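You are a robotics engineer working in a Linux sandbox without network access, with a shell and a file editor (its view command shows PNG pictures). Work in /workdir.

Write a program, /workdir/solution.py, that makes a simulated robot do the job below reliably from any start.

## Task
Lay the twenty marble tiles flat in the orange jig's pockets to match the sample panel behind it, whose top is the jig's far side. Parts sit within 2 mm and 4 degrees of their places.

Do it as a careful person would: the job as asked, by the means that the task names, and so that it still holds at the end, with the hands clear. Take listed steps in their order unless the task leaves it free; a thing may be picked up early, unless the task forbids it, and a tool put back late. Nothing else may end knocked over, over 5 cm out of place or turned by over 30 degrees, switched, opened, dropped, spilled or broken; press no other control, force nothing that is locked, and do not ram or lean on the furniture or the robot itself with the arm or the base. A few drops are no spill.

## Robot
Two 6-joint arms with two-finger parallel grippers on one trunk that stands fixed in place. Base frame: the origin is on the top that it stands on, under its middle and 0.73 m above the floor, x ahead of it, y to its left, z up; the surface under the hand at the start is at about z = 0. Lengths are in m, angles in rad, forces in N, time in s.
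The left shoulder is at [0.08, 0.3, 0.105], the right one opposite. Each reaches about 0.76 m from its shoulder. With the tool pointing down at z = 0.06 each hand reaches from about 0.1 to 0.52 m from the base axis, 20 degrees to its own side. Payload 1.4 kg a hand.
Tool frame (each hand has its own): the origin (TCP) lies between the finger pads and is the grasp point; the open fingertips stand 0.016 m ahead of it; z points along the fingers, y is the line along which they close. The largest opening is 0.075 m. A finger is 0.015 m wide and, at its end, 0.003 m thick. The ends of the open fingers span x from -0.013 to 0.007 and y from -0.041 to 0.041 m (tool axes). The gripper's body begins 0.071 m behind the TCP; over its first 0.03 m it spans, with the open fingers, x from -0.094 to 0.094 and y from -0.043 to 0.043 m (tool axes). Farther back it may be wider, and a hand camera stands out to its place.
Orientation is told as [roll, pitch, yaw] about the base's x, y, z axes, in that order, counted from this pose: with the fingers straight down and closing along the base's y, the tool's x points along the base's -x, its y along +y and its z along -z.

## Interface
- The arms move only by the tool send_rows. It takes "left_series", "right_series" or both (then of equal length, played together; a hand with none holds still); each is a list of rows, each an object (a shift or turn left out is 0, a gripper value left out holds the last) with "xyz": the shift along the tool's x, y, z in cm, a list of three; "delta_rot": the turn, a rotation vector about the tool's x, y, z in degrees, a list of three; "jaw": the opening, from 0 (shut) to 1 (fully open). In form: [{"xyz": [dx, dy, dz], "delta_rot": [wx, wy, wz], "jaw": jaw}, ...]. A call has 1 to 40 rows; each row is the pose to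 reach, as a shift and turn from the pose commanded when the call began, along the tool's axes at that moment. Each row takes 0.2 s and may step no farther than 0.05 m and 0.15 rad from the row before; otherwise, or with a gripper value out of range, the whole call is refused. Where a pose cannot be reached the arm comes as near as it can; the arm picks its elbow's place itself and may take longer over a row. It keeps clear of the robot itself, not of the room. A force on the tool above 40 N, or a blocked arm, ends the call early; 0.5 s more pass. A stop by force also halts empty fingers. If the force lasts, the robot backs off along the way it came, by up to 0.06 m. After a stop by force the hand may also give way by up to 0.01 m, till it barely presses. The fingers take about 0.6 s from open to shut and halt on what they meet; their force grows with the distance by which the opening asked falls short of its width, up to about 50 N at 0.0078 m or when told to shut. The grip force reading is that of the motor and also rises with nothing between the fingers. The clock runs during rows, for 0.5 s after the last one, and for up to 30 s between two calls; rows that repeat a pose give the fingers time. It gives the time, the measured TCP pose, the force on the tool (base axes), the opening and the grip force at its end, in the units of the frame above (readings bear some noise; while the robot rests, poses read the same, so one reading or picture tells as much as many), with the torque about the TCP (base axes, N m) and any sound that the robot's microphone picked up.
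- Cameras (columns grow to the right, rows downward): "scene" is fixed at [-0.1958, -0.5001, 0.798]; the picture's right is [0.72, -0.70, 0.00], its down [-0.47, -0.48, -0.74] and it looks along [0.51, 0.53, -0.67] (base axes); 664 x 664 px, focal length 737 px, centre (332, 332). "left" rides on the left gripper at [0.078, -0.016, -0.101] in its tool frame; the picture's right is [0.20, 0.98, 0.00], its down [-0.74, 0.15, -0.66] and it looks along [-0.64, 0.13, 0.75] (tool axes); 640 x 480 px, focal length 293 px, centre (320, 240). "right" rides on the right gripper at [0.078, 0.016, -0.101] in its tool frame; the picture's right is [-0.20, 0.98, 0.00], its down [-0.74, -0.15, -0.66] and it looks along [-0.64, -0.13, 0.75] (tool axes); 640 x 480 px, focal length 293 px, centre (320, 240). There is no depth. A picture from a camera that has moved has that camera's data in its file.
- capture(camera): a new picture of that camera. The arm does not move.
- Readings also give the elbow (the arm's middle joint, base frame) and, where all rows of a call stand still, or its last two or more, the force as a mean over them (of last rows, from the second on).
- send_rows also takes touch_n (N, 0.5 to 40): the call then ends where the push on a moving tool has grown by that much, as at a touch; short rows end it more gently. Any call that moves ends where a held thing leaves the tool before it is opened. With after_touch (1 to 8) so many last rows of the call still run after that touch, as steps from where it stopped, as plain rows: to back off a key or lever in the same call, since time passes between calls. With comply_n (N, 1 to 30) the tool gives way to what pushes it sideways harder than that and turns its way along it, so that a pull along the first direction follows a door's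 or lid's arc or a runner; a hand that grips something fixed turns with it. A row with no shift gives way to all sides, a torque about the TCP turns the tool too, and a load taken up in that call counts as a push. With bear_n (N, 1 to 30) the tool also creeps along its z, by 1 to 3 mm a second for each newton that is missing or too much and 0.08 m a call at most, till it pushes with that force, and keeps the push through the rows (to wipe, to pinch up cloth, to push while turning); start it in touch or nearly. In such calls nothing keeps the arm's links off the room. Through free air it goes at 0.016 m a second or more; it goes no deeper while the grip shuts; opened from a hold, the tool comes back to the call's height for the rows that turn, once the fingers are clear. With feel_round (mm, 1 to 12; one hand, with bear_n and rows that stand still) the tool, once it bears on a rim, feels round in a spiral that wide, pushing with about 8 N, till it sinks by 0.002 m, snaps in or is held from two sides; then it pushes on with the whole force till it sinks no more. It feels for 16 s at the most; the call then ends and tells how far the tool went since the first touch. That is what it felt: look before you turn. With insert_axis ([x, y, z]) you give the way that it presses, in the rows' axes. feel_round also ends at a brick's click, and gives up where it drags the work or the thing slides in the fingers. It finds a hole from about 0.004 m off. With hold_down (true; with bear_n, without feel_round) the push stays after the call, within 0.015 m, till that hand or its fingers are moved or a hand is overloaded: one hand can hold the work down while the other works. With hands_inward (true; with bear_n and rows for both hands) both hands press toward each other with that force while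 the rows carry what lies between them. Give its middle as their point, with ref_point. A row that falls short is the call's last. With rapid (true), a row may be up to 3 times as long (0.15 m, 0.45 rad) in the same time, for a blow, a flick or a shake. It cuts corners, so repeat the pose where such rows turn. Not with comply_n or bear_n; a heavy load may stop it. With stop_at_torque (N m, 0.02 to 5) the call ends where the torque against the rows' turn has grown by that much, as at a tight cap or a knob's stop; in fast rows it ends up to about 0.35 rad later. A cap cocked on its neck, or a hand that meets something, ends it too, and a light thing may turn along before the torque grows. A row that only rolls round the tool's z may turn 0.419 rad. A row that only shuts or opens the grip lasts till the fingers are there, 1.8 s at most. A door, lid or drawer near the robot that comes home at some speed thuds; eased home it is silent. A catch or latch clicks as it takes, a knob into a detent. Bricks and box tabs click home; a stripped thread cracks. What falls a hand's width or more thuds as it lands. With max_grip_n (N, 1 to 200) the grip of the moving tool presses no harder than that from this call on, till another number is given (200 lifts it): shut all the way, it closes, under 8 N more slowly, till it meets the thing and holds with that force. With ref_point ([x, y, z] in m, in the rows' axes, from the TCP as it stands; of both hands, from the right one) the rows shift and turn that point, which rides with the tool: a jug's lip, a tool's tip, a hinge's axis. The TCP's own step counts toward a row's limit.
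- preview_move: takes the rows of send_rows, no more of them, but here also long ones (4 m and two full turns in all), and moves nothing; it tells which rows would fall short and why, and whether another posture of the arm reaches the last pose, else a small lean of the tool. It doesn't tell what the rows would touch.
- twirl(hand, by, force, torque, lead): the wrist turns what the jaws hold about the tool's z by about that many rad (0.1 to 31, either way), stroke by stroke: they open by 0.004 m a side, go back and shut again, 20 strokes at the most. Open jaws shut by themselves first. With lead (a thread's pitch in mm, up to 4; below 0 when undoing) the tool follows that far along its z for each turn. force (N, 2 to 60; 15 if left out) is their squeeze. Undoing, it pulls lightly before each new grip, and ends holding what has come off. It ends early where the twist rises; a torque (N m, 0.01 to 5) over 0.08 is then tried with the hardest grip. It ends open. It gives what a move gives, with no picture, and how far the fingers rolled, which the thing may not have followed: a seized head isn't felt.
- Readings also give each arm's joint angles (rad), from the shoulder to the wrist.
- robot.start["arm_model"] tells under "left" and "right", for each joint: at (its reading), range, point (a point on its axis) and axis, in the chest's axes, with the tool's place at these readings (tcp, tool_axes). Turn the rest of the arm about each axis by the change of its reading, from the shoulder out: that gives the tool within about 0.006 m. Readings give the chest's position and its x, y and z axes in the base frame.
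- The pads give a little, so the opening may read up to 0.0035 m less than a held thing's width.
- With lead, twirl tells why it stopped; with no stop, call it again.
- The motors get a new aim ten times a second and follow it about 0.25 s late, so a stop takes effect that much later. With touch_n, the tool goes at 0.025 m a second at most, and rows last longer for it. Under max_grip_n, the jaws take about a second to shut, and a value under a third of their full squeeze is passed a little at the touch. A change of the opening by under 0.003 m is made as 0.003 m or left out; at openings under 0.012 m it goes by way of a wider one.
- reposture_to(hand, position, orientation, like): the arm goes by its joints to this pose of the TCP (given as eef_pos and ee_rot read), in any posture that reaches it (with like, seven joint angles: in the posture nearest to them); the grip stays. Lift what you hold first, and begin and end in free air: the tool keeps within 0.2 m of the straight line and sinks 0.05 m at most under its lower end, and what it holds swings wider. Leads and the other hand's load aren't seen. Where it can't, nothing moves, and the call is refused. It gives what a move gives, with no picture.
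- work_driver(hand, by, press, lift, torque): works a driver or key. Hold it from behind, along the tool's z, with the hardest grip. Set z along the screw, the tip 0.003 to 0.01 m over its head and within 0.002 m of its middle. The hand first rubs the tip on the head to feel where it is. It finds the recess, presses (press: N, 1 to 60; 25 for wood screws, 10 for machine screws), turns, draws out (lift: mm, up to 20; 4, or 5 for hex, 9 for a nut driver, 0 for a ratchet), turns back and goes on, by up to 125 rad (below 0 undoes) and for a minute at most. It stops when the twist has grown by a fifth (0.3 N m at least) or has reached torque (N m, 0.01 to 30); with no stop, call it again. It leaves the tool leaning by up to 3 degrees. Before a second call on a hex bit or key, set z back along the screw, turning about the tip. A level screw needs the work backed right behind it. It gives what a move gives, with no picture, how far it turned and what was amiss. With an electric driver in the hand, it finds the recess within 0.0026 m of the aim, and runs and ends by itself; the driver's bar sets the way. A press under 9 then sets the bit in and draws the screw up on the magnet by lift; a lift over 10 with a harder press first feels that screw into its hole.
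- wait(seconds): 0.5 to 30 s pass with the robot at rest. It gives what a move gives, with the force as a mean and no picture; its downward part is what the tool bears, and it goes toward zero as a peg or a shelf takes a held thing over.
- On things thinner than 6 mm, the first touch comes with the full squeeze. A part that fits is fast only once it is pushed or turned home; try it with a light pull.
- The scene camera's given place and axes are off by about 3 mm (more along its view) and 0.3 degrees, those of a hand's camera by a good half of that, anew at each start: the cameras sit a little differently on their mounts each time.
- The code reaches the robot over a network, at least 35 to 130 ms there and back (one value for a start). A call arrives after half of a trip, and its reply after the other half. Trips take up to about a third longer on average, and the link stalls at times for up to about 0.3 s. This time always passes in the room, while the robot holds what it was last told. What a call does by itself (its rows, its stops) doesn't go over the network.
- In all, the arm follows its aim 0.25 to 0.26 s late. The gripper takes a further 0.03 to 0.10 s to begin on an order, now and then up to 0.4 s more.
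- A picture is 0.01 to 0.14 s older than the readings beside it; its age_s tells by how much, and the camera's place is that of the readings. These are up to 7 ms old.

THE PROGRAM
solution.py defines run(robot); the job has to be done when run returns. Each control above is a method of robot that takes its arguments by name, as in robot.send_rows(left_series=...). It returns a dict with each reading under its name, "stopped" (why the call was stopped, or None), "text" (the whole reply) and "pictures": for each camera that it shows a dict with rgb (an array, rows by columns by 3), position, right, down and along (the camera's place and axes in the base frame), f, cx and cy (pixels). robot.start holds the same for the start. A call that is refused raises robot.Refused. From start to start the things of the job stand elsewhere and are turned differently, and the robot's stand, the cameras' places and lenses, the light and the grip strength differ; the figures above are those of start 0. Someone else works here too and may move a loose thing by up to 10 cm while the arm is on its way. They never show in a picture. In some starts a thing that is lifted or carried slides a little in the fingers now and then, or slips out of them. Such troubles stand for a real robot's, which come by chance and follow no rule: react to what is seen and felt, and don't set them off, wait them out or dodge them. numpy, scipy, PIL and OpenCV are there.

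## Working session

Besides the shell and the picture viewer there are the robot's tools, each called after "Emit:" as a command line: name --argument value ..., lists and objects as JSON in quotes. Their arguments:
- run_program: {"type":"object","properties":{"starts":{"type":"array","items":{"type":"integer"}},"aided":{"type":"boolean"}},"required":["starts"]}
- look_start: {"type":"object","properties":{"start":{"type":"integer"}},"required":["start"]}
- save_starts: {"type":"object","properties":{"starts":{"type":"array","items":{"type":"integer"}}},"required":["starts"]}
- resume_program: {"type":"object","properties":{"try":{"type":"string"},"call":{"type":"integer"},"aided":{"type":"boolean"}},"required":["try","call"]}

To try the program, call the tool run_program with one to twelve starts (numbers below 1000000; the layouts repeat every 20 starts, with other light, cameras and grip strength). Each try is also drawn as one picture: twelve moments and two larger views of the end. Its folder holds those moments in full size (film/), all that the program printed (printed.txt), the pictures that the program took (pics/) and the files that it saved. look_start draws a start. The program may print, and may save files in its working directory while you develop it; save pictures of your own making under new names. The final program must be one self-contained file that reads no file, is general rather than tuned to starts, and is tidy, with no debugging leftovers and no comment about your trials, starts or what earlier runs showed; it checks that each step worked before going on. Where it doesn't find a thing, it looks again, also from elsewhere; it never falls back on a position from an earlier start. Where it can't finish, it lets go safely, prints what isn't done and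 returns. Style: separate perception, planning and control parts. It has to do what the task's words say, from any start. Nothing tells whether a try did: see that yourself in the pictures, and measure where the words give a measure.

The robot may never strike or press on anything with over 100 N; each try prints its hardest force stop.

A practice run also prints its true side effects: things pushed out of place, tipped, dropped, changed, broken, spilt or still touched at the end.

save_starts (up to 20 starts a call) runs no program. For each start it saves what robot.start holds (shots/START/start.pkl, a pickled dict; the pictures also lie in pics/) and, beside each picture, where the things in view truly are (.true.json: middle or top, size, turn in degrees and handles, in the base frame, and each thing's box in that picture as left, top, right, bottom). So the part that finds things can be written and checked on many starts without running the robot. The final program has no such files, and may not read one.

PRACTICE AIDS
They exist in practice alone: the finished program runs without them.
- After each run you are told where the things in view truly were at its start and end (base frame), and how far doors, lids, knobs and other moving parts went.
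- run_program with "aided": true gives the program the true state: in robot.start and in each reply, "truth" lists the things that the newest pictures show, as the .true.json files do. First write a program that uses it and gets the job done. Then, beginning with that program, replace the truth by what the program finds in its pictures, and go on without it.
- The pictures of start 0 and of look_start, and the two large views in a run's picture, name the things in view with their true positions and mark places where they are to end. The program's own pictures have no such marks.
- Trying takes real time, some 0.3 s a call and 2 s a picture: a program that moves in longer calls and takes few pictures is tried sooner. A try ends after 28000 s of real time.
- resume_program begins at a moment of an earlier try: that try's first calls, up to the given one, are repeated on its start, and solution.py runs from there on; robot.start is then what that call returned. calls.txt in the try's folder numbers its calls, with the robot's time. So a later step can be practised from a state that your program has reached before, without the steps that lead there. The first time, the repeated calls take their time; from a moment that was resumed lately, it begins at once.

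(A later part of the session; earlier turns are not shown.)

View /workdir/v/rect0.jpg

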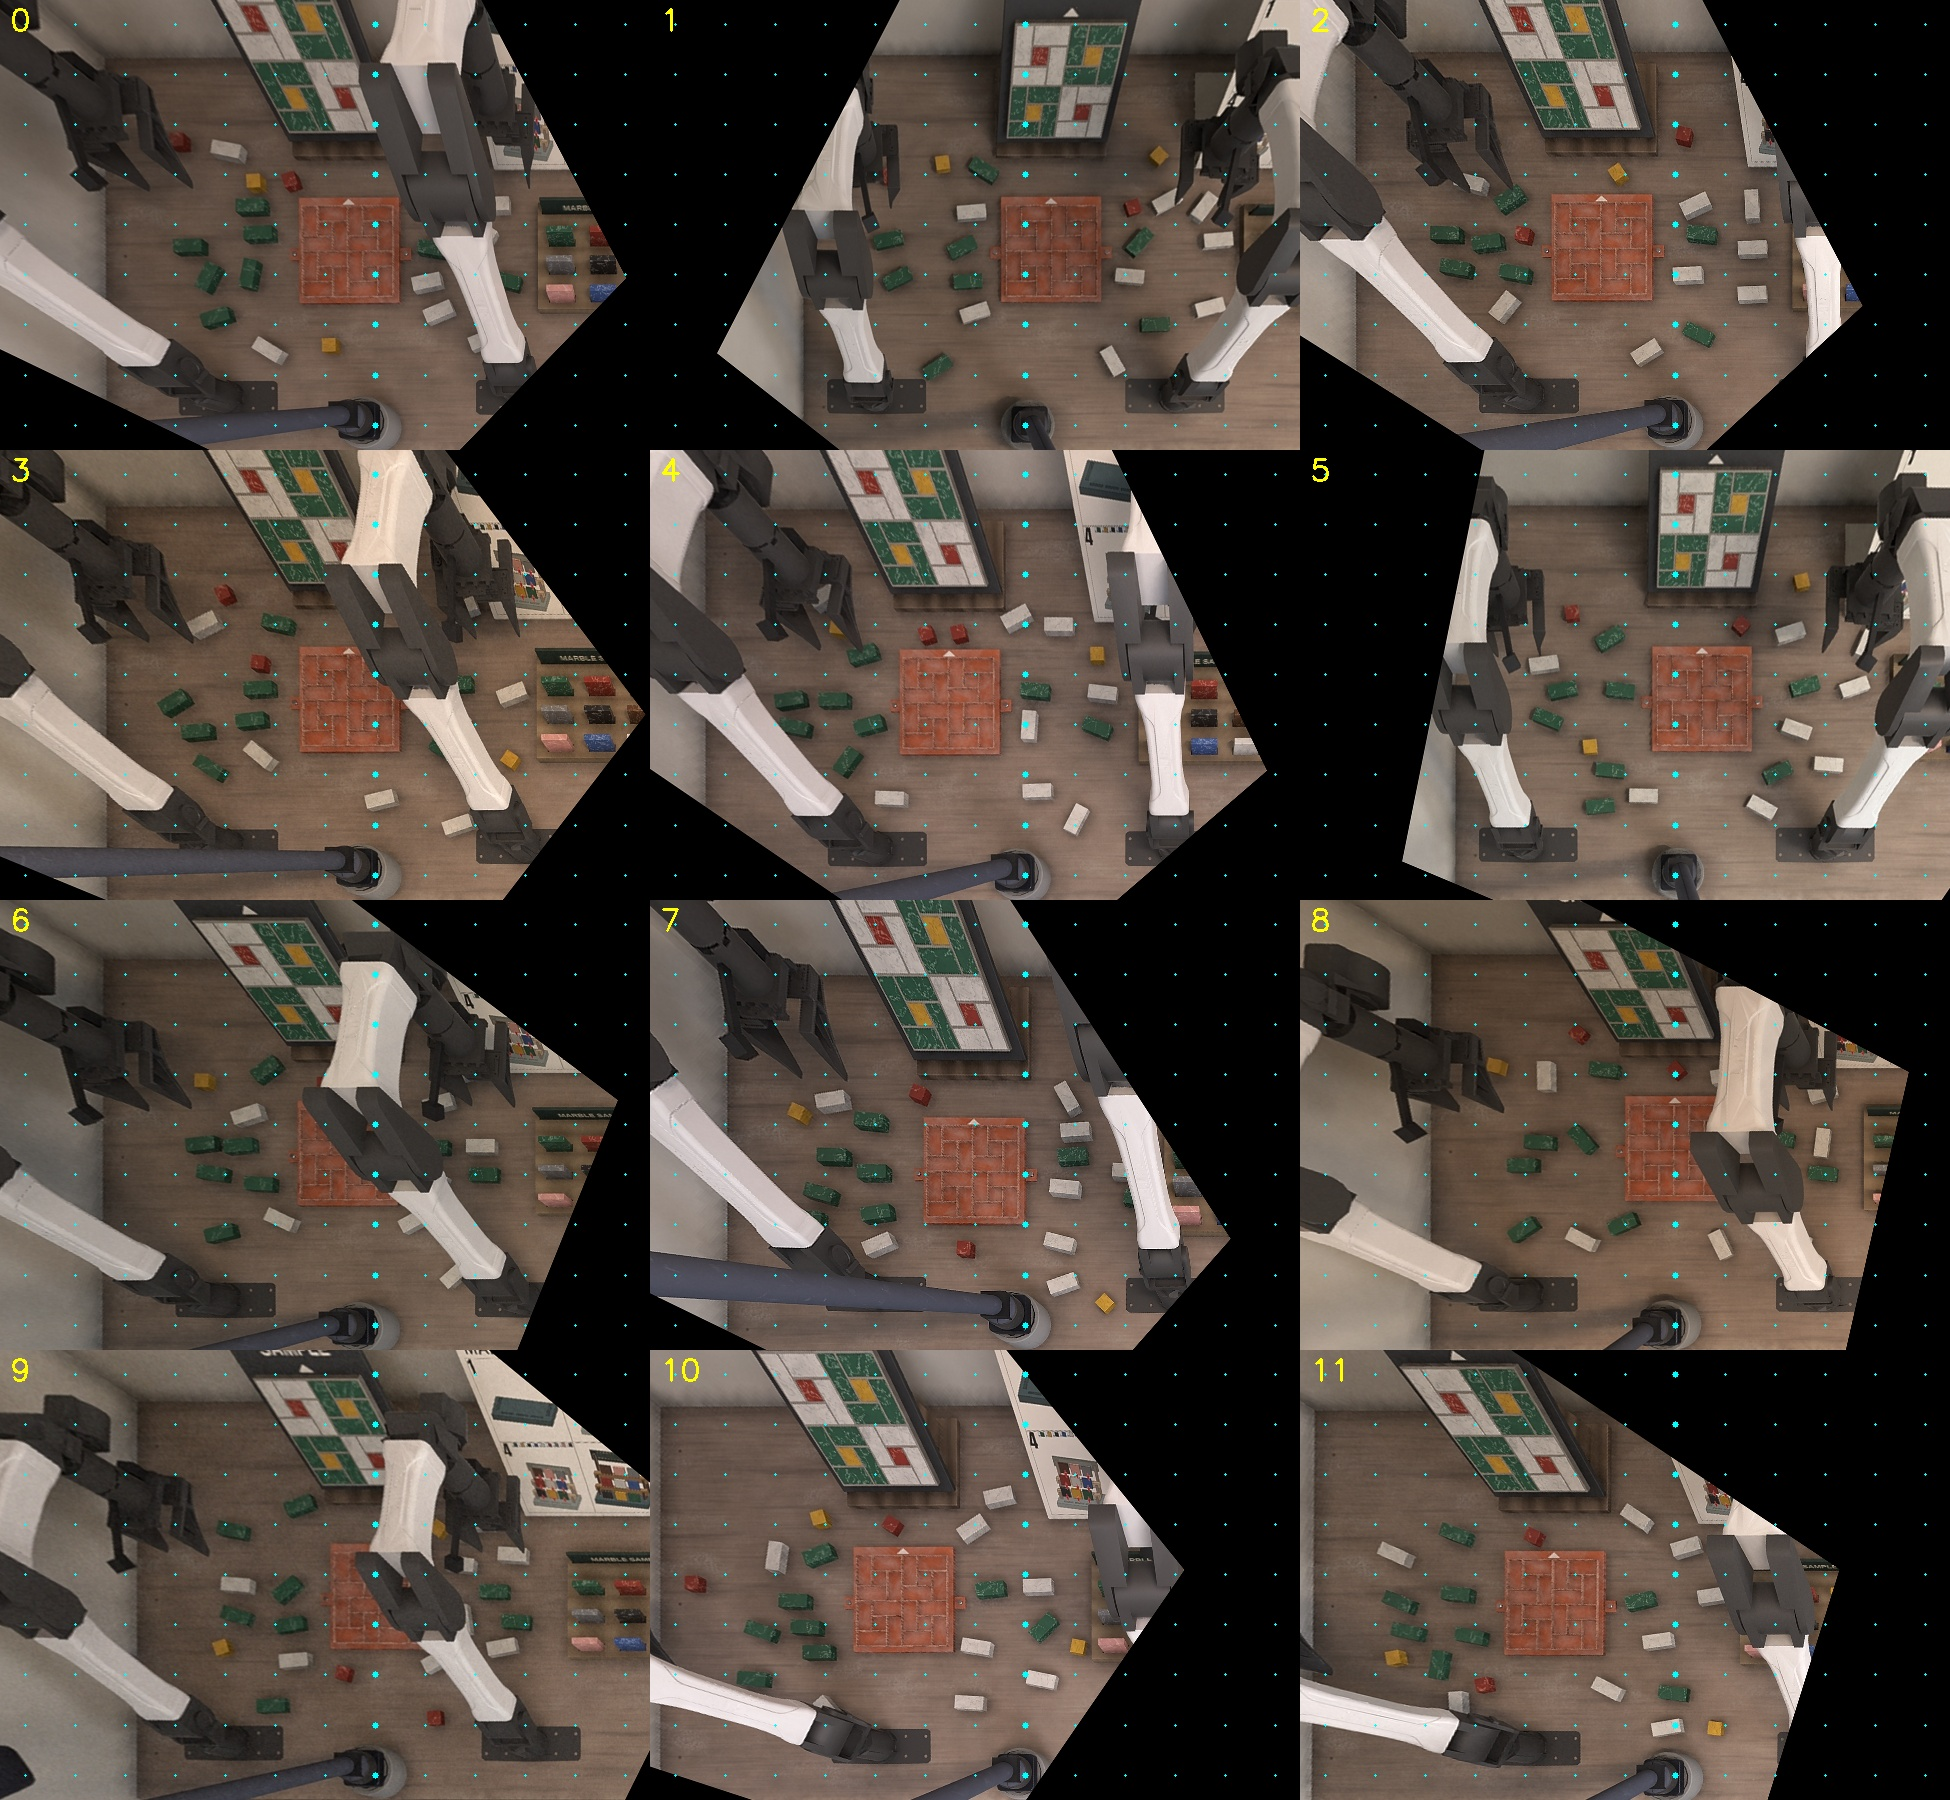

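View /workdir/v/rect1.jpg

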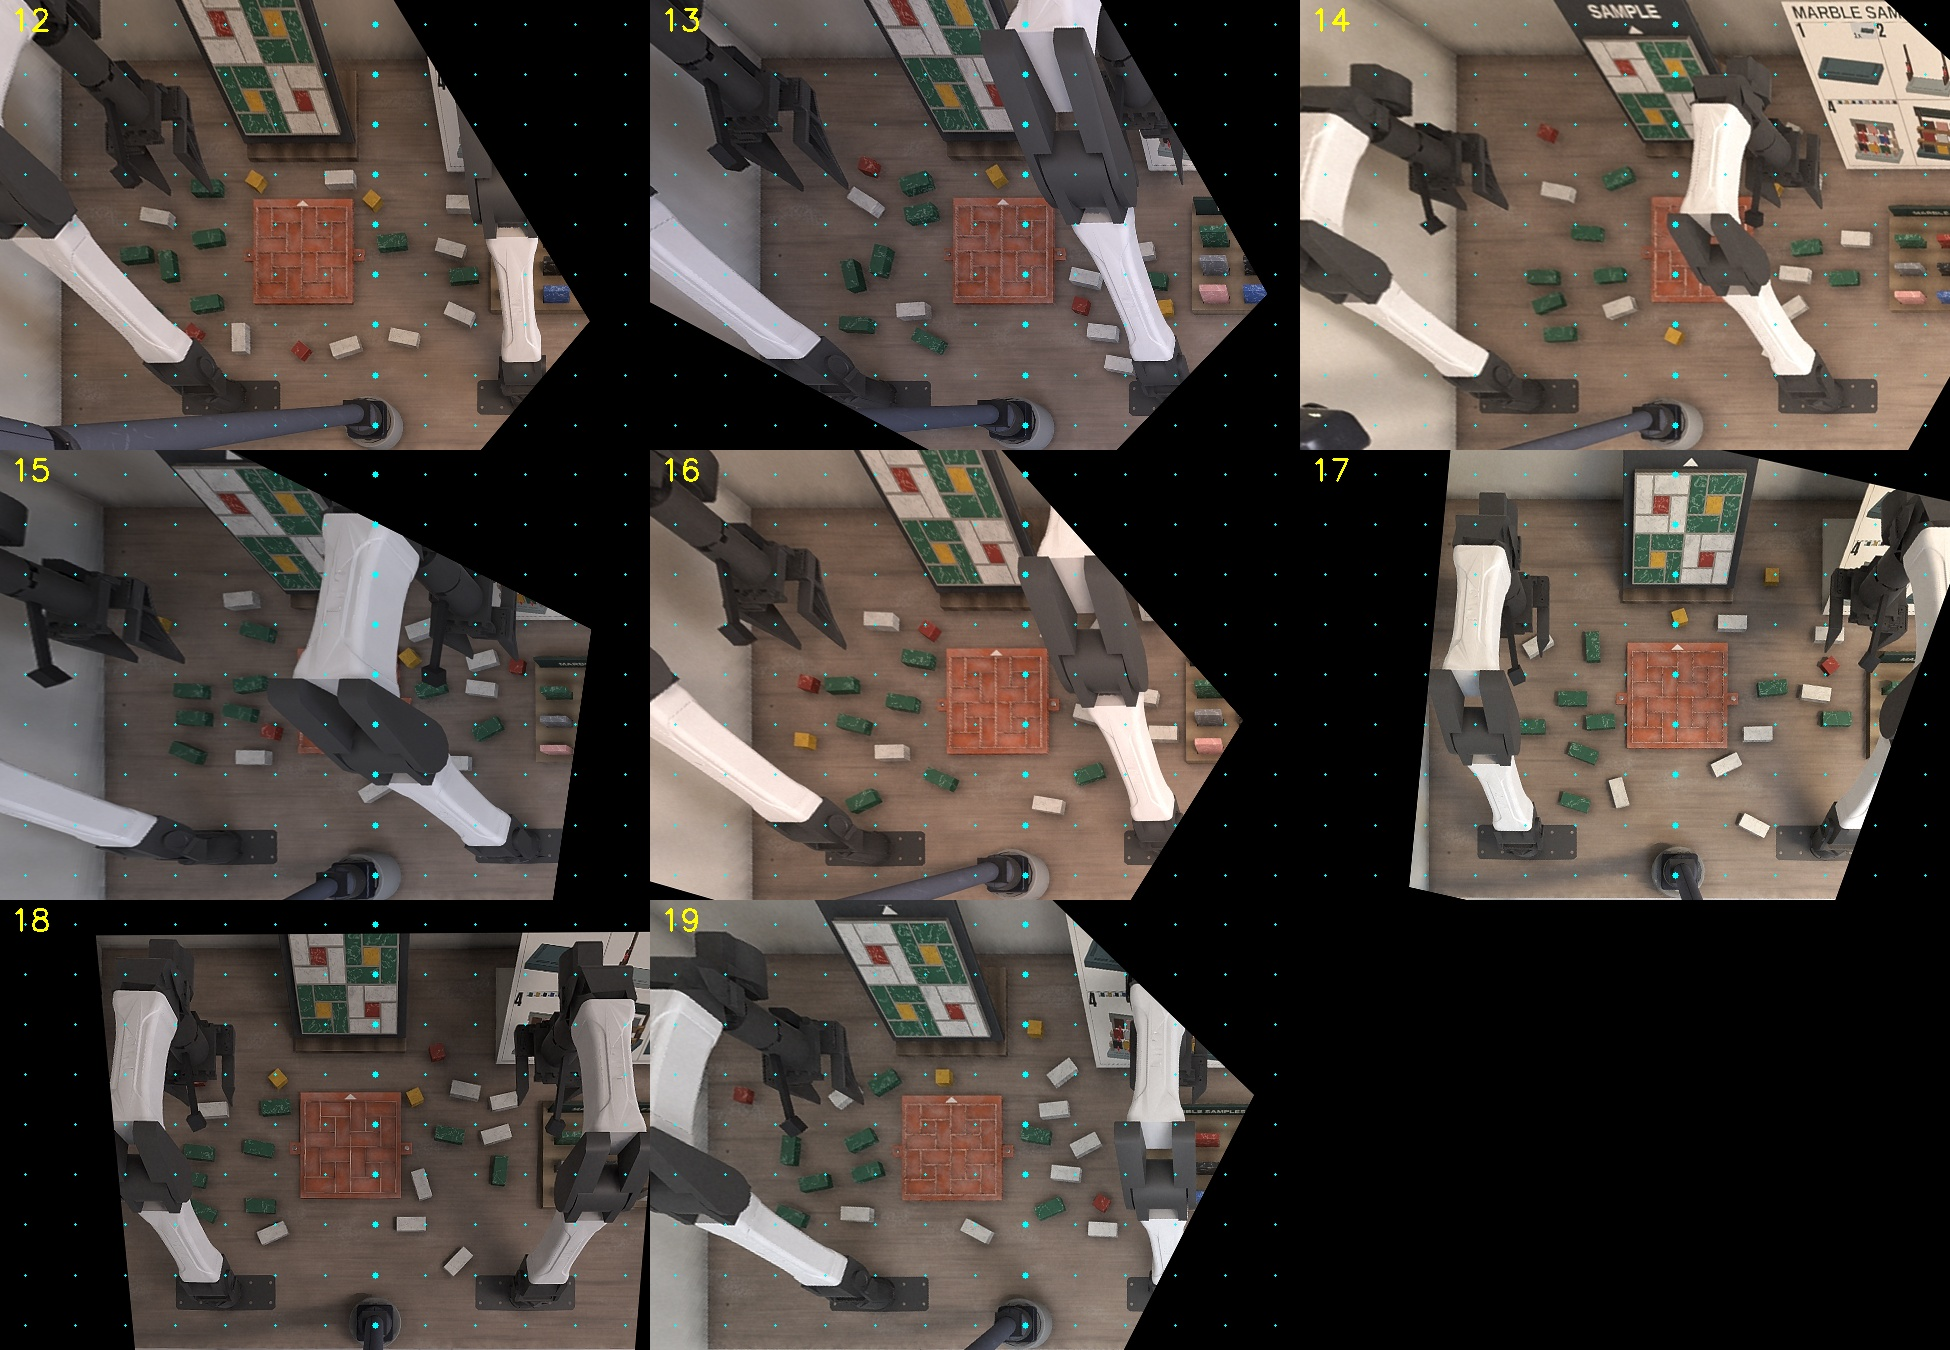

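```bash
cd /workdir; cat > kin0.py <<'E'
import pickle, numpy as np
from scipy.spatial.transform import Rotation as Rot
np.set_printoptions(precision=4,suppress=True,linewidth=200)
st=pickle.load(open('shots/17/start.pkl','rb'))
log=pickle.load(open('runs/003_start17/log.pkl','rb'))
R0=np.diag([-1.,1,-1])
def fk(m,q,chest):
    T=np.eye(4)
    for a,p,q0,qi in zip(m['axis'],m['point'],m['at'],q):
        a=np.array(a)
        if not a.any(): continue
        R=Rot.from_rotvec(a/np.linalg.norm(a)*(qi-q0)).as_matrix()
        E=np.eye(4);E[:3,:3]=R;E[:3,3]=p-R@p
        T=T@E
    M=np.eye(4);M[:3,:3]=np.array(m['tool_axes']).T;M[:3,3]=m['tcp']
    T=T@M;T[:3,3]+=chest
    return T
for side in('left','right'):
    m=st['arm_model'][side]
    print(side)
    for k in m: print(k,m[k])
    # zero pose
    T=np.eye(4)
    for a,p,q0,qi in zip(m['axis'],m['point'],m['at'],[0,0,0,np.pi/2,np.pi/2,np.pi/2,0]):
        a=np.array(a)
        if not a.any(): continue
        print(T[:3,:3]@a,T[:3,:3]@p+T[:3,3])
        R=Rot.from_rotvec(a/np.linalg.norm(a)*(qi-q0)).as_matrix()
        E=np.eye(4);E[:3,:3]=R;E[:3,3]=p-R@p
        T=T@E
    print(fk(m,[0,0,0,np.pi/2,np.pi/2,np.pi/2,0],np.zeros(3)))
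m=st['arm_model']['left']
last=None
for tag,r in log:
    if 'left_eef_pos' in r:
        T=fk(m,r['left_joint angles'],np.array(r['chest position']))
        R=Rot.from_euler('xyz',r['left_ee_rot']).as_matrix()@R0
        print(tag,(T[:3,3]-r['left_eef_pos'])*1000,Rot.from_matrix(T[:3,:3]@R.T).as_rotvec())
        last=(np.array(r['left_eef_pos']),R)
    elif 'left' in r['pictures']:
        p=r['pictures']['left']
        print('   cam',last[1].T@(p['position']-last[0]),last[1].T@p['right'],last[1].T@p['down'],last[1].T@p['along'],p['age_s'],list(r.keys()))
E
python3 kin0.py; cat runs/003_start17/pics/009_left.json; python3 -c "
import pickle
log=pickle.load(open('/workdir/runs/003_start17/log.pkl','rb'))
print(log[0][1].keys()); print(log[2][1]); print([ (k,v) for k,v in log[4][1].items() if k!='pictures'])"
```

```text
left
at [0.00663, 0.44942, 0.0, 1.32558, 1.3994, 1.56713, 0.00733]
range [[-2.58309, 3.01942], [-1.53589, 2.05949], [0.0, 0.0], [0.03491, 3.05433], [-1.53589, 1.53589], [0.03491, 3.10669], [-2.05949, 2.05949]]
point [[0.06, 0.3, -0.0409], [0.08, 0.2998, 0.0], [0.08, 0.2998, 0.0], [0.1947, 0.2991, 0.2378], [0.4467, 0.2974, 0.2469], [0.4838, 0.2972, 0.1716], [0.4432, 0.2973, 0.1377]]
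axis [[0.0, 0.0, -1.0], [0.0067, 1.0, 0.0], [0.0, 0.0, 0.0], [0.0067, 1.0, 0.0], [0.0067, 1.0, 0.0], [0.9994, -0.0067, -0.0329], [0.0329, 0.0035, 0.9995]]
slides [False, False, False, False, False, False, False]
tcp [0.3949, 0.2968, 0.0082]
tool_axes [[-0.9995, -0.0006, 0.0329], [-0.0007, 1.0, -0.0035], [-0.0329, -0.0035, -0.9995]]
[ 0.  0. -1.] [ 0.06    0.3    -0.0409]
[0.0001 1.     0.    ] [0.08   0.2999 0.    ]
[ 0.0001  1.     -0.    ] [0.08  0.3   0.264]
[ 0.0001  1.     -0.    ] [0.3249 0.3    0.324 ]
[ 1.     -0.0001 -0.0001] [0.3645 0.3    0.25  ]
[0.0001 0.0001 1.    ] [0.325  0.3    0.2148]
[[-1.      0.0001 -0.0001  0.281 ]
 [ 0.0001  1.     -0.0001  0.3   ]
 [ 0.0001 -0.0001 -1.      0.0838]
 [ 0.      0.      0.      1.    ]]
right
at [0.00768, 0.45867, 0.0, 1.28578, 1.42419, 1.56713, -0.00628]
range [[-2.58309, 3.01942], [-1.53589, 2.05949], [0.0, 0.0], [0.03491, 3.05433], [-1.53589, 1.53589], [0.03491, 3.10669], [-2.05949, 2.05949]]
point [[0.06, -0.3, -0.0409], [0.08, -0.2998, 0.0], [0.08, -0.2998, 0.0], [0.1969, -0.2989, 0.2367], [0.4486, -0.297, 0.2535], [0.486, -0.2967, 0.1784], [0.4456, -0.2969, 0.1442]]
axis [[0.0, 0.0, 1.0], [-0.0077, 1.0, 0.0], [0.0, 0.0, 0.0], [-0.0077, 1.0, 0.0], [-0.0077, 1.0, 0.0], [-0.9996, -0.0077, 0.0272], [-0.0272, 0.0035, -0.9996]]
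slides [False, False, False, False, False, False, False]
tcp [0.398, -0.2971, 0.0145]
tool_axes [[-0.9995, -0.014, 0.0272], [-0.0139, 0.9999, 0.0039], [-0.0272, 0.0035, -0.9996]]
[0. 0. 1.] [ 0.06   -0.3    -0.0409]
[-0.  1.  0.] [ 0.08 -0.3   0.  ]
[-0.  1. -0.] [ 0.08  -0.3    0.264]
[-0.  1. -0.] [ 0.325 -0.3    0.324]
[-1.     -0.      0.0002] [ 0.3645 -0.3     0.25  ]
[-0.0001  0.     -1.    ] [ 0.325  -0.3     0.2147]
[[-1.     -0.     -0.0001  0.2809]
 [-0.      1.      0.     -0.3   ]
 [ 0.0002  0.0001 -1.      0.0838]
 [ 0.      0.      0.      1.    ]]
still [-0.2445  0.0707 -0.4206] [ 0.0004  0.0005 -0.0001]
('rep', [0.36, 0.05, 0.06], [0, 0, -0.7]) [-0.1387  0.0972  0.0205] [-0.0002 -0.0005  0.0009]
   cam [ 0.0777 -0.0161 -0.1002] [ 0.2036  0.979  -0.0013] [-0.7367  0.1523 -0.6587] [-0.6447  0.1351  0.7525] 0.024 ['stopped', 'text', 'taken', 'truth', 'pictures']
('rep', [0.36, 0.05, 0.04], [0, 0, 0]) [-0.8696 -0.0926 -0.4473] [ 0.0002  0.0024 -0.0011]
   cam [ 0.0775 -0.0161 -0.1002] [0.2044 0.9789 0.001 ] [-0.7375  0.1547 -0.6574] [-0.6436  0.1336  0.7537] 0.038 ['stopped', 'text', 'taken', 'truth', 'pictures']
('rep', [0.36, 0.05, 0.12], [0, -0.4, 0]) [-0.44   -0.6554  0.2934] [-0.0004 -0.0003 -0.0019]
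   cam [ 0.0779 -0.0164 -0.1   ] [ 0.2035  0.9791 -0.001 ] [-0.7377  0.1527 -0.6577] [-0.6437  0.1346  0.7533] 0.02 ['stopped', 'text', 'taken', 'truth', 'pictures']
('rep', [0.36, 0.05, 0.06], [0, 0, -1.57]) [-0.2864 -0.1543  0.2229] [-0.0002 -0.0007 -0.0001]
   cam [ 0.0764 -0.0158 -0.0998] [ 0.2012  0.9795 -0.0055] [-0.7374  0.1478 -0.6591] [-0.6447  0.1368  0.7521] 0.013 ['stopped', 'text', 'taken', 'truth', 'pictures']
jaw [ 0.0878 -0.2751  0.352 ] [-0.0022 -0.0025 -0.0001]
   cam [ 0.0774 -0.0161 -0.0999] [ 0.2029  0.9792 -0.0026] [-0.7379  0.1512 -0.6578] [-0.6438  0.1354  0.7531] 0.021 ['stopped', 'text', 'taken', 'truth', 'pictures']
jaw [-0.2145 -0.1634 -0.0703] [-0.0014 -0.0018 -0.0001]
   cam [ 0.0776 -0.0163 -0.1   ] [ 0.2036  0.9791 -0.0025] [-0.7376  0.1518 -0.658 ] [-0.6439  0.1359  0.7531] 0.023 ['stopped', 'text', 'taken', 'truth', 'pictures']
{"position": [0.282, 0.033, 0.1377], "right": [-0.2014, 0.9795, 0.0055], "down": [0.7432, 0.1492, 0.6522], "along": [0.638, 0.1355, -0.7581], "f": 292.7, "cx": 320.0, "cy": 240.0, "age_s": 0.038}dict_keys(['stopped', 'text', 'time', 'left_eef_pos', 'left_ee_rot', 'left_ft_force', 'left_mean force', 'left_torque', 'left_gripper_width', 'left_gripper_force', 'left_joint angles', 'left_elbow', 'right_eef_pos', 'right_ee_rot', 'right_ft_force', 'right_mean force', 'right_torque', 'right_gripper_width', 'right_gripper_force', 'right_joint angles', 'right_elbow', "left joints allow a turn about the tool's z of", 'chest position', 'chest axes', 'truth', 'pictures'])
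{'stopped': None, 'text': 'left hand would fall short: row 1 (row 1: joint 4 at its end (1 is at the shoulder); short by 0.248 m and 0.0 rad; no clear posture reaches the last pose from here)', 'left hand would fall short': 'row 1 (row 1: joint 4 at its end (1 is at the shoulder); short by 0.248 m and 0.0 rad; no clear posture reaches the last pose from here)', 'truth': [{'name': 'white marble tile', 'centre': [0.214, -0.097, 0.008], 'size': [0.057, 0.027, 0.015], 'yaw': -64.0, 'tilt': 0, 'foot_top_z': [0.0, 0.015]}, {'name': 'white marble tile', 'centre': [0.357, -0.275, 0.008], 'size': [0.057, 0.027, 0.015], 'yaw': -98.0, 'tilt': 0, 'foot_top_z': [0.0, 0.015]}, {'name': 'green marble tile', 'centre': [0.289, 0.292, 0.008], 'size': [0.057, 0.027, 0.015], 'yaw': -89.0, 'tilt': 0, 'foot_top_z': [0.0, 0.015]}, {'name': 'green marble tile', 'centre': [0.306, -0.316, 0.008], 'size': [0.057, 0.027, 0.015], 'yaw': -90.0, 'tilt': 0, 'foot_top_z': [0.0, 0.015]}, {'name': 'red marble square', 'centre': [0.303, 0.361, 0.008], 'size': [0.027, 0.027, 0.015], 'yaw': -20.0, 'tilt': 0, 'foot_top_z': [0.0, 0.015]}, {'name': 'white marble tile', 'centre': [0.158, 0.116, 0.008], 'size': [0.057, 0.027, 0.015], 'yaw': -164.0, 'tilt': 0, 'foot_top_z': [0.0, 0.015]}, {'name': 'yellow marble square', 'centre': [0.589, -0.186, 0.008], 'size': [0.027, 0.027, 0.015], 'yaw': 89.0, 'tilt': 0, 'foot_top_z': [0.0, 0.015]}, {'name': 'green marble tile', 'centre': [0.236, 0.187, 0.008], 'size': [0.057, 0.027, 0.015], 'yaw': 69.0, 'tilt': 0, 'foot_top_z': [0.0, 0.015]}, {'name': 'white marble tile', 'centre': [0.093, -0.153, 0.008], 'size': [0.057, 0.027, 0.015], 'yaw': -117.0, 'tilt': 0, 'foot_top_z': [0.0, 0.015]}, {'name': 'green marble tile', 'centre': [0.138, 0.203, 0.008], 'size': [0.057, 0.027, 0.015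], 'yaw': -107.0, 'tilt': 0, 'foot_top_z': [0.0, 0.015]}, {'name': 'green marble tile', 'centre': [0.345, 0.208, 0.008], 'size': [0.057, 0.027, 0.015], 'yaw': -90.0, 'tilt': 0, 'foot_top_z': [0.0, 0.015]}, {'name': 'green marble tile', 'centre': [0.367, -0.189, 0.008], 'size': [0.057, 0.027, 0.015], 'yaw': -83.0, 'tilt': 0, 'foot_top_z': [0.0, 0.015]}, {'name': 'white marble tile', 'centre': [0.276, -0.16, 0.008], 'size': [0.057, 0.027, 0.015], 'yaw': -89.0, 'tilt': 0, 'foot_top_z': [0.0, 0.015]}, {'name': 'white marble tile', 'centre': [0.473, -0.3, 0.008], 'size': [0.057, 0.027, 0.015], 'yaw': -91.0, 'tilt': 0, 'foot_top_z': [0.0, 0.015]}, {'name': 'yellow marble square', 'centre': [0.506, -0.003, 0.008], 'size': [0.027, 0.027, 0.015], 'yaw': 18.0, 'tilt': 0, 'foot_top_z': [0.0, 0.015]}, {'name': 'green marble tile', 'centre': [0.299, 0.153, 0.008], 'size': [0.057, 0.027, 0.015], 'yaw': -85.0, 'tilt': 0, 'foot_top_z': [0.0, 0.015]}], 'pictures': {}}
[('stopped', None), ('text', 'taken'), ('taken', ''), ('truth', [{'name': 'white marble tile', 'centre': [0.214, -0.097, 0.008], 'size': [0.057, 0.027, 0.015], 'yaw': -64.0, 'tilt': 0, 'foot_top_z': [0.0, 0.015]}, {'name': 'white marble tile', 'centre': [0.357, -0.275, 0.008], 'size': [0.057, 0.027, 0.015], 'yaw': -98.0, 'tilt': 0, 'foot_top_z': [0.0, 0.015]}, {'name': 'green marble tile', 'centre': [0.289, 0.292, 0.008], 'size': [0.057, 0.027, 0.015], 'yaw': -89.0, 'tilt': 0, 'foot_top_z': [0.0, 0.015]}, {'name': 'green marble tile', 'centre': [0.306, -0.316, 0.008], 'size': [0.057, 0.027, 0.015], 'yaw': -90.0, 'tilt': 0, 'foot_top_z': [0.0, 0.015]}, {'name': 'white marble tile', 'centre': [0.158, 0.116, 0.008], 'size': [0.057, 0.027, 0.015], 'yaw': -164.0, 'tilt': 0, 'foot_top_z': [0.0, 0.015]}, {'name': 'yellow marble square',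 'centre': [0.589, -0.186, 0.008], 'size': [0.027, 0.027, 0.015], 'yaw': 89.0, 'tilt': 0, 'foot_top_z': [0.0, 0.015]}, {'name': 'green marble tile', 'centre': [0.236, 0.187, 0.008], 'size': [0.057, 0.027, 0.015], 'yaw': 69.0, 'tilt': 0, 'foot_top_z': [0.0, 0.015]}, {'name': 'white marble tile', 'centre': [0.093, -0.153, 0.008], 'size': [0.057, 0.027, 0.015], 'yaw': -117.0, 'tilt': 0, 'foot_top_z': [0.0, 0.015]}, {'name': 'green marble tile', 'centre': [0.138, 0.203, 0.008], 'size': [0.057, 0.027, 0.015], 'yaw': -107.0, 'tilt': 0, 'foot_top_z': [0.0, 0.015]}, {'name': 'green marble tile', 'centre': [0.345, 0.208, 0.008], 'size': [0.057, 0.027, 0.015], 'yaw': -90.0, 'tilt': 0, 'foot_top_z': [0.0, 0.015]}, {'name': 'green marble tile', 'centre': [0.367, -0.189, 0.008], 'size': [0.057, 0.027, 0.015], 'yaw': -83.0, 'tilt': 0, 'foot_top_z': [0.0, 0.015]}, {'name': 'white marble tile', 'centre': [0.276, -0.16, 0.008], 'size': [0.057, 0.027, 0.015], 'yaw': -89.0, 'tilt': 0, 'foot_top_z': [0.0, 0.015]}, {'name': 'white marble tile', 'centre': [0.473, -0.3, 0.008], 'size': [0.057, 0.027, 0.015], 'yaw': -91.0, 'tilt': 0, 'foot_top_z': [0.0, 0.015]}, {'name': 'yellow marble square', 'centre': [0.506, -0.003, 0.008], 'size': [0.027, 0.027, 0.015], 'yaw': 18.0, 'tilt': 0, 'foot_top_z': [0.0, 0.015]}, {'name': 'green marble tile', 'centre': [0.299, 0.153, 0.008], 'size': [0.057, 0.027, 0.015], 'yaw': -85.0, 'tilt': 0, 'foot_top_z': [0.0, 0.015]}, {'name': 'red marble square', 'centre': [0.411, -0.303, 0.008], 'size': [0.027, 0.027, 0.015], 'yaw': -50.0, 'tilt': 0, 'foot_top_z': [0.0, 0.015]}])]
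```

```bash
cd /workdir; cat > solution.py <<'E'
import numpy as np, pickle, time
from scipy.spatial.transform import Rotation as Rot
R0=np.diag([-1.,1,-1])
def ori(rpy): return Rot.from_euler('xyz',rpy).as_matrix()@R0
def run(robot):
    log=[]
    cmd={}
    def rec(tag,r,side):
        r=dict(r); r.pop('truth',None); r.pop('text',None)
        log.append((tag,side,cmd.get(side),r))
    def rep(side,p,o):
        r=robot.reposture_to(hand=side,position=list(p),orientation=list(o)); cmd[side]=(np.array(p,float),ori(o)); rec('rep',r,side)
    def move(side,p,R,hold=0,n=None,jaw=None,tag='move'):
        p0,Rc=cmd[side]
        d=Rc.T@(np.array(p)-p0); w=Rot.from_matrix(Rc.T@R).as_rotvec()
        n=n or int(max(1,np.ceil(np.linalg.norm(d)/0.02),np.ceil(np.linalg.norm(w)/0.1)))
        rows=[{'xyz':list(d*100*k/n),'delta_rot':list(np.degrees(w*k/n))} for k in list(range(1,n+1))+[n]*hold]
        if jaw is not None:
            for r in rows: r['jaw']=jaw
        r=robot.send_rows(**{side+'_series':rows}); cmd[side]=(np.array(p,float),R); rec(tag,r,side)
        if r['stopped']: print(r['stopped'])
    def cap(side): rec('cap',robot.capture(camera=side),side)
    def wait(side,s): rec('wait',robot.wait(seconds=s),side)
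    S='left'
    rep(S,[0.33,0.03,0.05],[0,0,0])
    for i in range(4): wait(S,0.5)
    cap(S)
    for i in range(3): move(S,cmd[S][0],cmd[S][1],tag='still')
    cap(S)
    for ax in range(3):
        for st in [1,1,1,1,1,1,-1,-1,-1,-1,-1,-1,-1,-1,1,1]:
            p=cmd[S][0].copy(); p[ax]+=st*0.001
            move(S,p,cmd[S][1],hold=2,tag='step'); 
            cap(S)
    rng=np.random.default_rng(0)
    for i in range(36):
        p=[rng.uniform(.29,.38),rng.uniform(-.0,.08),rng.uniform(.04,.07)]
        o=[rng.uniform(-.1,.1),rng.uniform(-.3,.0),rng.choice([0,-.8,-1.57])]
        R=Rot.from_euler('z',o[2]).as_matrix()@ori([o[0],o[1],0])
        move(S,p,R,hold=2); wait(S,0.5); cap(S)
    move(S,[.30,.06,.06],ori([0,0,0]),hold=2,jaw=0.4)
    rep('right',[0.30,-0.07,0.06],[0,0,0])
    move('right',[0.30,-0.05,0.06],Rot.from_euler('z',1.57).as_matrix()@ori([0,-.35,0]),hold=3); cap('right')
    move(S,[.30,.04,.045],ori([0,0,0]),hold=2,jaw=0.0);cap('right')
    move(S,[.30,.05,.045],ori([0,0,-.8]),hold=2,jaw=0.4);cap('right')
    pickle.dump(log,open('log.pkl','wb'))
E
```

```text
(no output)
```

Emit:
run_program --starts '[17]'

```text
start 17: the program crashed; ended at 205 s after 216 calls; force stops 0; side effects: none; picture: runs/004_start17/film.png
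truly, at the start (base frame, m): white marble tile middle [0.214, -0.097, 0.008], turned -64.0 degrees; white marble tile middle [0.357, -0.275, 0.008], turned -98.0 degrees; green marble tile middle [0.289, 0.292, 0.008], turned -89.0 degrees; green marble tile middle [0.306, -0.316, 0.008], turned -90.0 degrees; red marble square middle [0.303, 0.361, 0.008], turned -20.0 degrees; white marble tile middle [0.158, 0.116, 0.008], turned -164.0 degrees; yellow marble square middle [0.589, -0.186, 0.008], turned 89.0 degrees; green marble tile middle [0.236, 0.187, 0.008], turned 69.0 degrees; white marble tile middle [0.093, -0.153, 0.008], turned -117.0 degrees; green marble tile middle [0.138, 0.203, 0.008], turned -107.0 degrees; green marble tile middle [0.345, 0.208, 0.008], turned -90.0 degrees; green marble tile middle [0.367, -0.189, 0.008], turned -83.0 degrees; white marble tile middle [0.276, -0.16, 0.008], turned -89.0 degrees; white marble tile middle [0.473, -0.3, 0.008], turned -91.0 degrees; yellow marble square middle [0.506, -0.003, 0.008], turned 18.0 degrees; green marble tile middle [0.299, 0.153, 0.008], turned -85.0 degrees
truly, at the end (base frame, m): white marble tile middle [0.214, -0.097, 0.008], turned -64.0 degrees; white marble tile middle [0.357, -0.275, 0.008], turned -98.0 degrees; green marble tile middle [0.289, 0.292, 0.008], turned -89.0 degrees; green marble tile middle [0.306, -0.316, 0.008], turned -90.0 degrees; red marble square middle [0.303, 0.361, 0.008], turned -20.0 degrees; white marble tile middle [0.158, 0.116, 0.008], turned -164.0 degrees; yellow marble square middle [0.589, -0.186, 0.008], turned 89.0 degrees; green marble tile middle [0.236, 0.187, 0.008], turned 69.0 degrees; white marble tile middle [0.093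, -0.153, 0.008], turned -117.0 degrees; green marble tile middle [0.138, 0.203, 0.008], turned -107.0 degrees; green marble tile middle [0.345, 0.208, 0.008], turned -90.0 degrees; green marble tile middle [0.367, -0.189, 0.008], turned -83.0 degrees; white marble tile middle [0.276, -0.16, 0.008], turned -89.0 degrees; white marble tile middle [0.473, -0.3, 0.008], turned -91.0 degrees; yellow marble square middle [0.506, -0.003, 0.008], turned 18.0 degrees; green marble tile middle [0.299, 0.153, 0.008], turned -85.0 degrees
Traceback (most recent call last):
  File "solution.py", line 42, in run
    rep('right',[0.30,-0.07,0.06],[0,0,0])
    ~~~^^^^^^^^^^^^^^^^^^^^^^^^^^^^^^^^^^^
  File "solution.py", line 12, in rep
    r=robot.reposture_to(hand=side,position=list(p),orientation=list(o)); cmd[side]=(np.array(p,float),ori(o)); rec('rep',r,side)
Refused: it found no way there; nothing moved
```

```bash
cd /workdir; ls runs/004_start17/pics | grep png | tr '\n' ' '; cat > jig0.py <<'E'
import numpy as np, cv2, json, glob, pickle
from scipy.spatial.transform import Rotation as Rot
from scipy.optimize import least_squares
from scipy.ndimage import map_coordinates
np.set_printoptions(precision=4,suppress=True,linewidth=200)
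def load(fn):
    p=json.load(open(fn[:-4]+'.json')); p={k:np.array(v) if isinstance(v,list) else v for k,v in p.items()}
    p['rgb']=cv2.imread(fn)[...,::-1].copy(); return p
def camT(p):
    T=np.eye(4); R=np.array([p['right'],p['down'],p['along']]).T
    U,_,V=np.linalg.svd(R); T[:3,:3]=U@V; T[:3,3]=p['position']; return T
def proj(T,p,P):
    Q=(P-T[:3,3])@T[:3,:3]
    return np.stack([p['f']*Q[...,0]/Q[...,2]+p['cx']-.5,p['f']*Q[...,1]/Q[...,2]+p['cy']-.5],-1)
pockets=[]
for R in(0,3):
    for C in(0,3):
        pockets+=[(R,C,2,1),(R,C+1,1,2),(R+1,C+2,2,1),(R+2,C,1,2),(R+1,C+1,1,1)]
segs=set()
for r,c,h,w in pockets:
    for i in range(h): segs|={((r+i,c),(r+i+1,c)),((r+i,c+w),(r+i+1,c+w))}
    for j in range(w): segs|={((r,c+j),(r,c+j+1)),((r+h,c+j),(r+h,c+j+1))}
segs=3-np.array(sorted(segs),float)  # in cells
if __name__=='__main__':
    p=pickle.load(open('shots/17/start.pkl','rb'))['pictures']['scene']
    T=camT(p)
    # corners from the zoomed picture
    uv=np.array([[110,233],[660,123],[798,641],[226,768],[449,436]])/4.5+[255,195]
    d=np.c_[(uv-332)/p['f'],np.ones(5)]@T[:3,:3].T
    P=T[:3,3]+d*((0.008-T[2,3])/d[:,2])[:,None]; print(P)
    fs=sorted(glob.glob('runs/004_start17/pics/*left.png'))[1:]
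    ims=[]
    for fn in [fs[0]]+fs[-5:]:
        q=load(fn); im=q['rgb'][...,::-1].copy()
        for s in segs:
            a=proj(camT(q),q,np.c_[s*0.03+P[4,:2],[.008,.008]])
            cv2.line(im,tuple(a[0].astype(int)),tuple(a[1].astype(int)),(255,0,0),1)
        ims.append(im)
    cv2.imwrite('v/a.png',np.vstack([np.hstack(ims[:3]),np.hstack(ims[3:])]))
E
python3 jig0.py
```

```text
000_left.png 000_right.png 000_scene.png 007_left.png 011_left.png 013_left.png 015_left.png 018_left.png 020_left.png 022_left.png 024_left.png 026_left.png 029_left.png 031_left.png 033_left.png 035_left.png 037_left.png 040_left.png 042_left.png 044_left.png 046_left.png 048_left.png 051_left.png 053_left.png 055_left.png 057_left.png 059_left.png 062_left.png 064_left.png 066_left.png 068_left.png 070_left.png 073_left.png 075_left.png 077_left.png 079_left.png 081_left.png 084_left.png 086_left.png 088_left.png 090_left.png 092_left.png 095_left.png 097_left.png 099_left.png 101_left.png 103_left.png 106_left.png 108_left.png 110_left.png 112_left.png 114_left.png 117_left.png 120_left.png 124_left.png 128_left.png 132_left.png 135_left.png 139_left.png 143_left.png 147_left.png 150_left.png 154_left.png 157_left.png 161_left.png 164_left.png 168_left.png 171_left.png 175_left.png 178_left.png 182_left.png 185_left.png 189_left.png 192_left.png 195_left.png 199_left.png 202_left.png 206_left.png 209_left.png 212_left.png 216_left.png 219_left.png 222_left.png 226_left.png 229_left.png 232_left.png 236_left.png 239_left.png 242_left.png [[ 0.4483  0.0861  0.008 ]
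 [ 0.4473 -0.0956  0.008 ]
 [ 0.2674 -0.0941  0.008 ]
 [ 0.2664  0.0869  0.008 ]
 [ 0.3569 -0.0042  0.008 ]]
```

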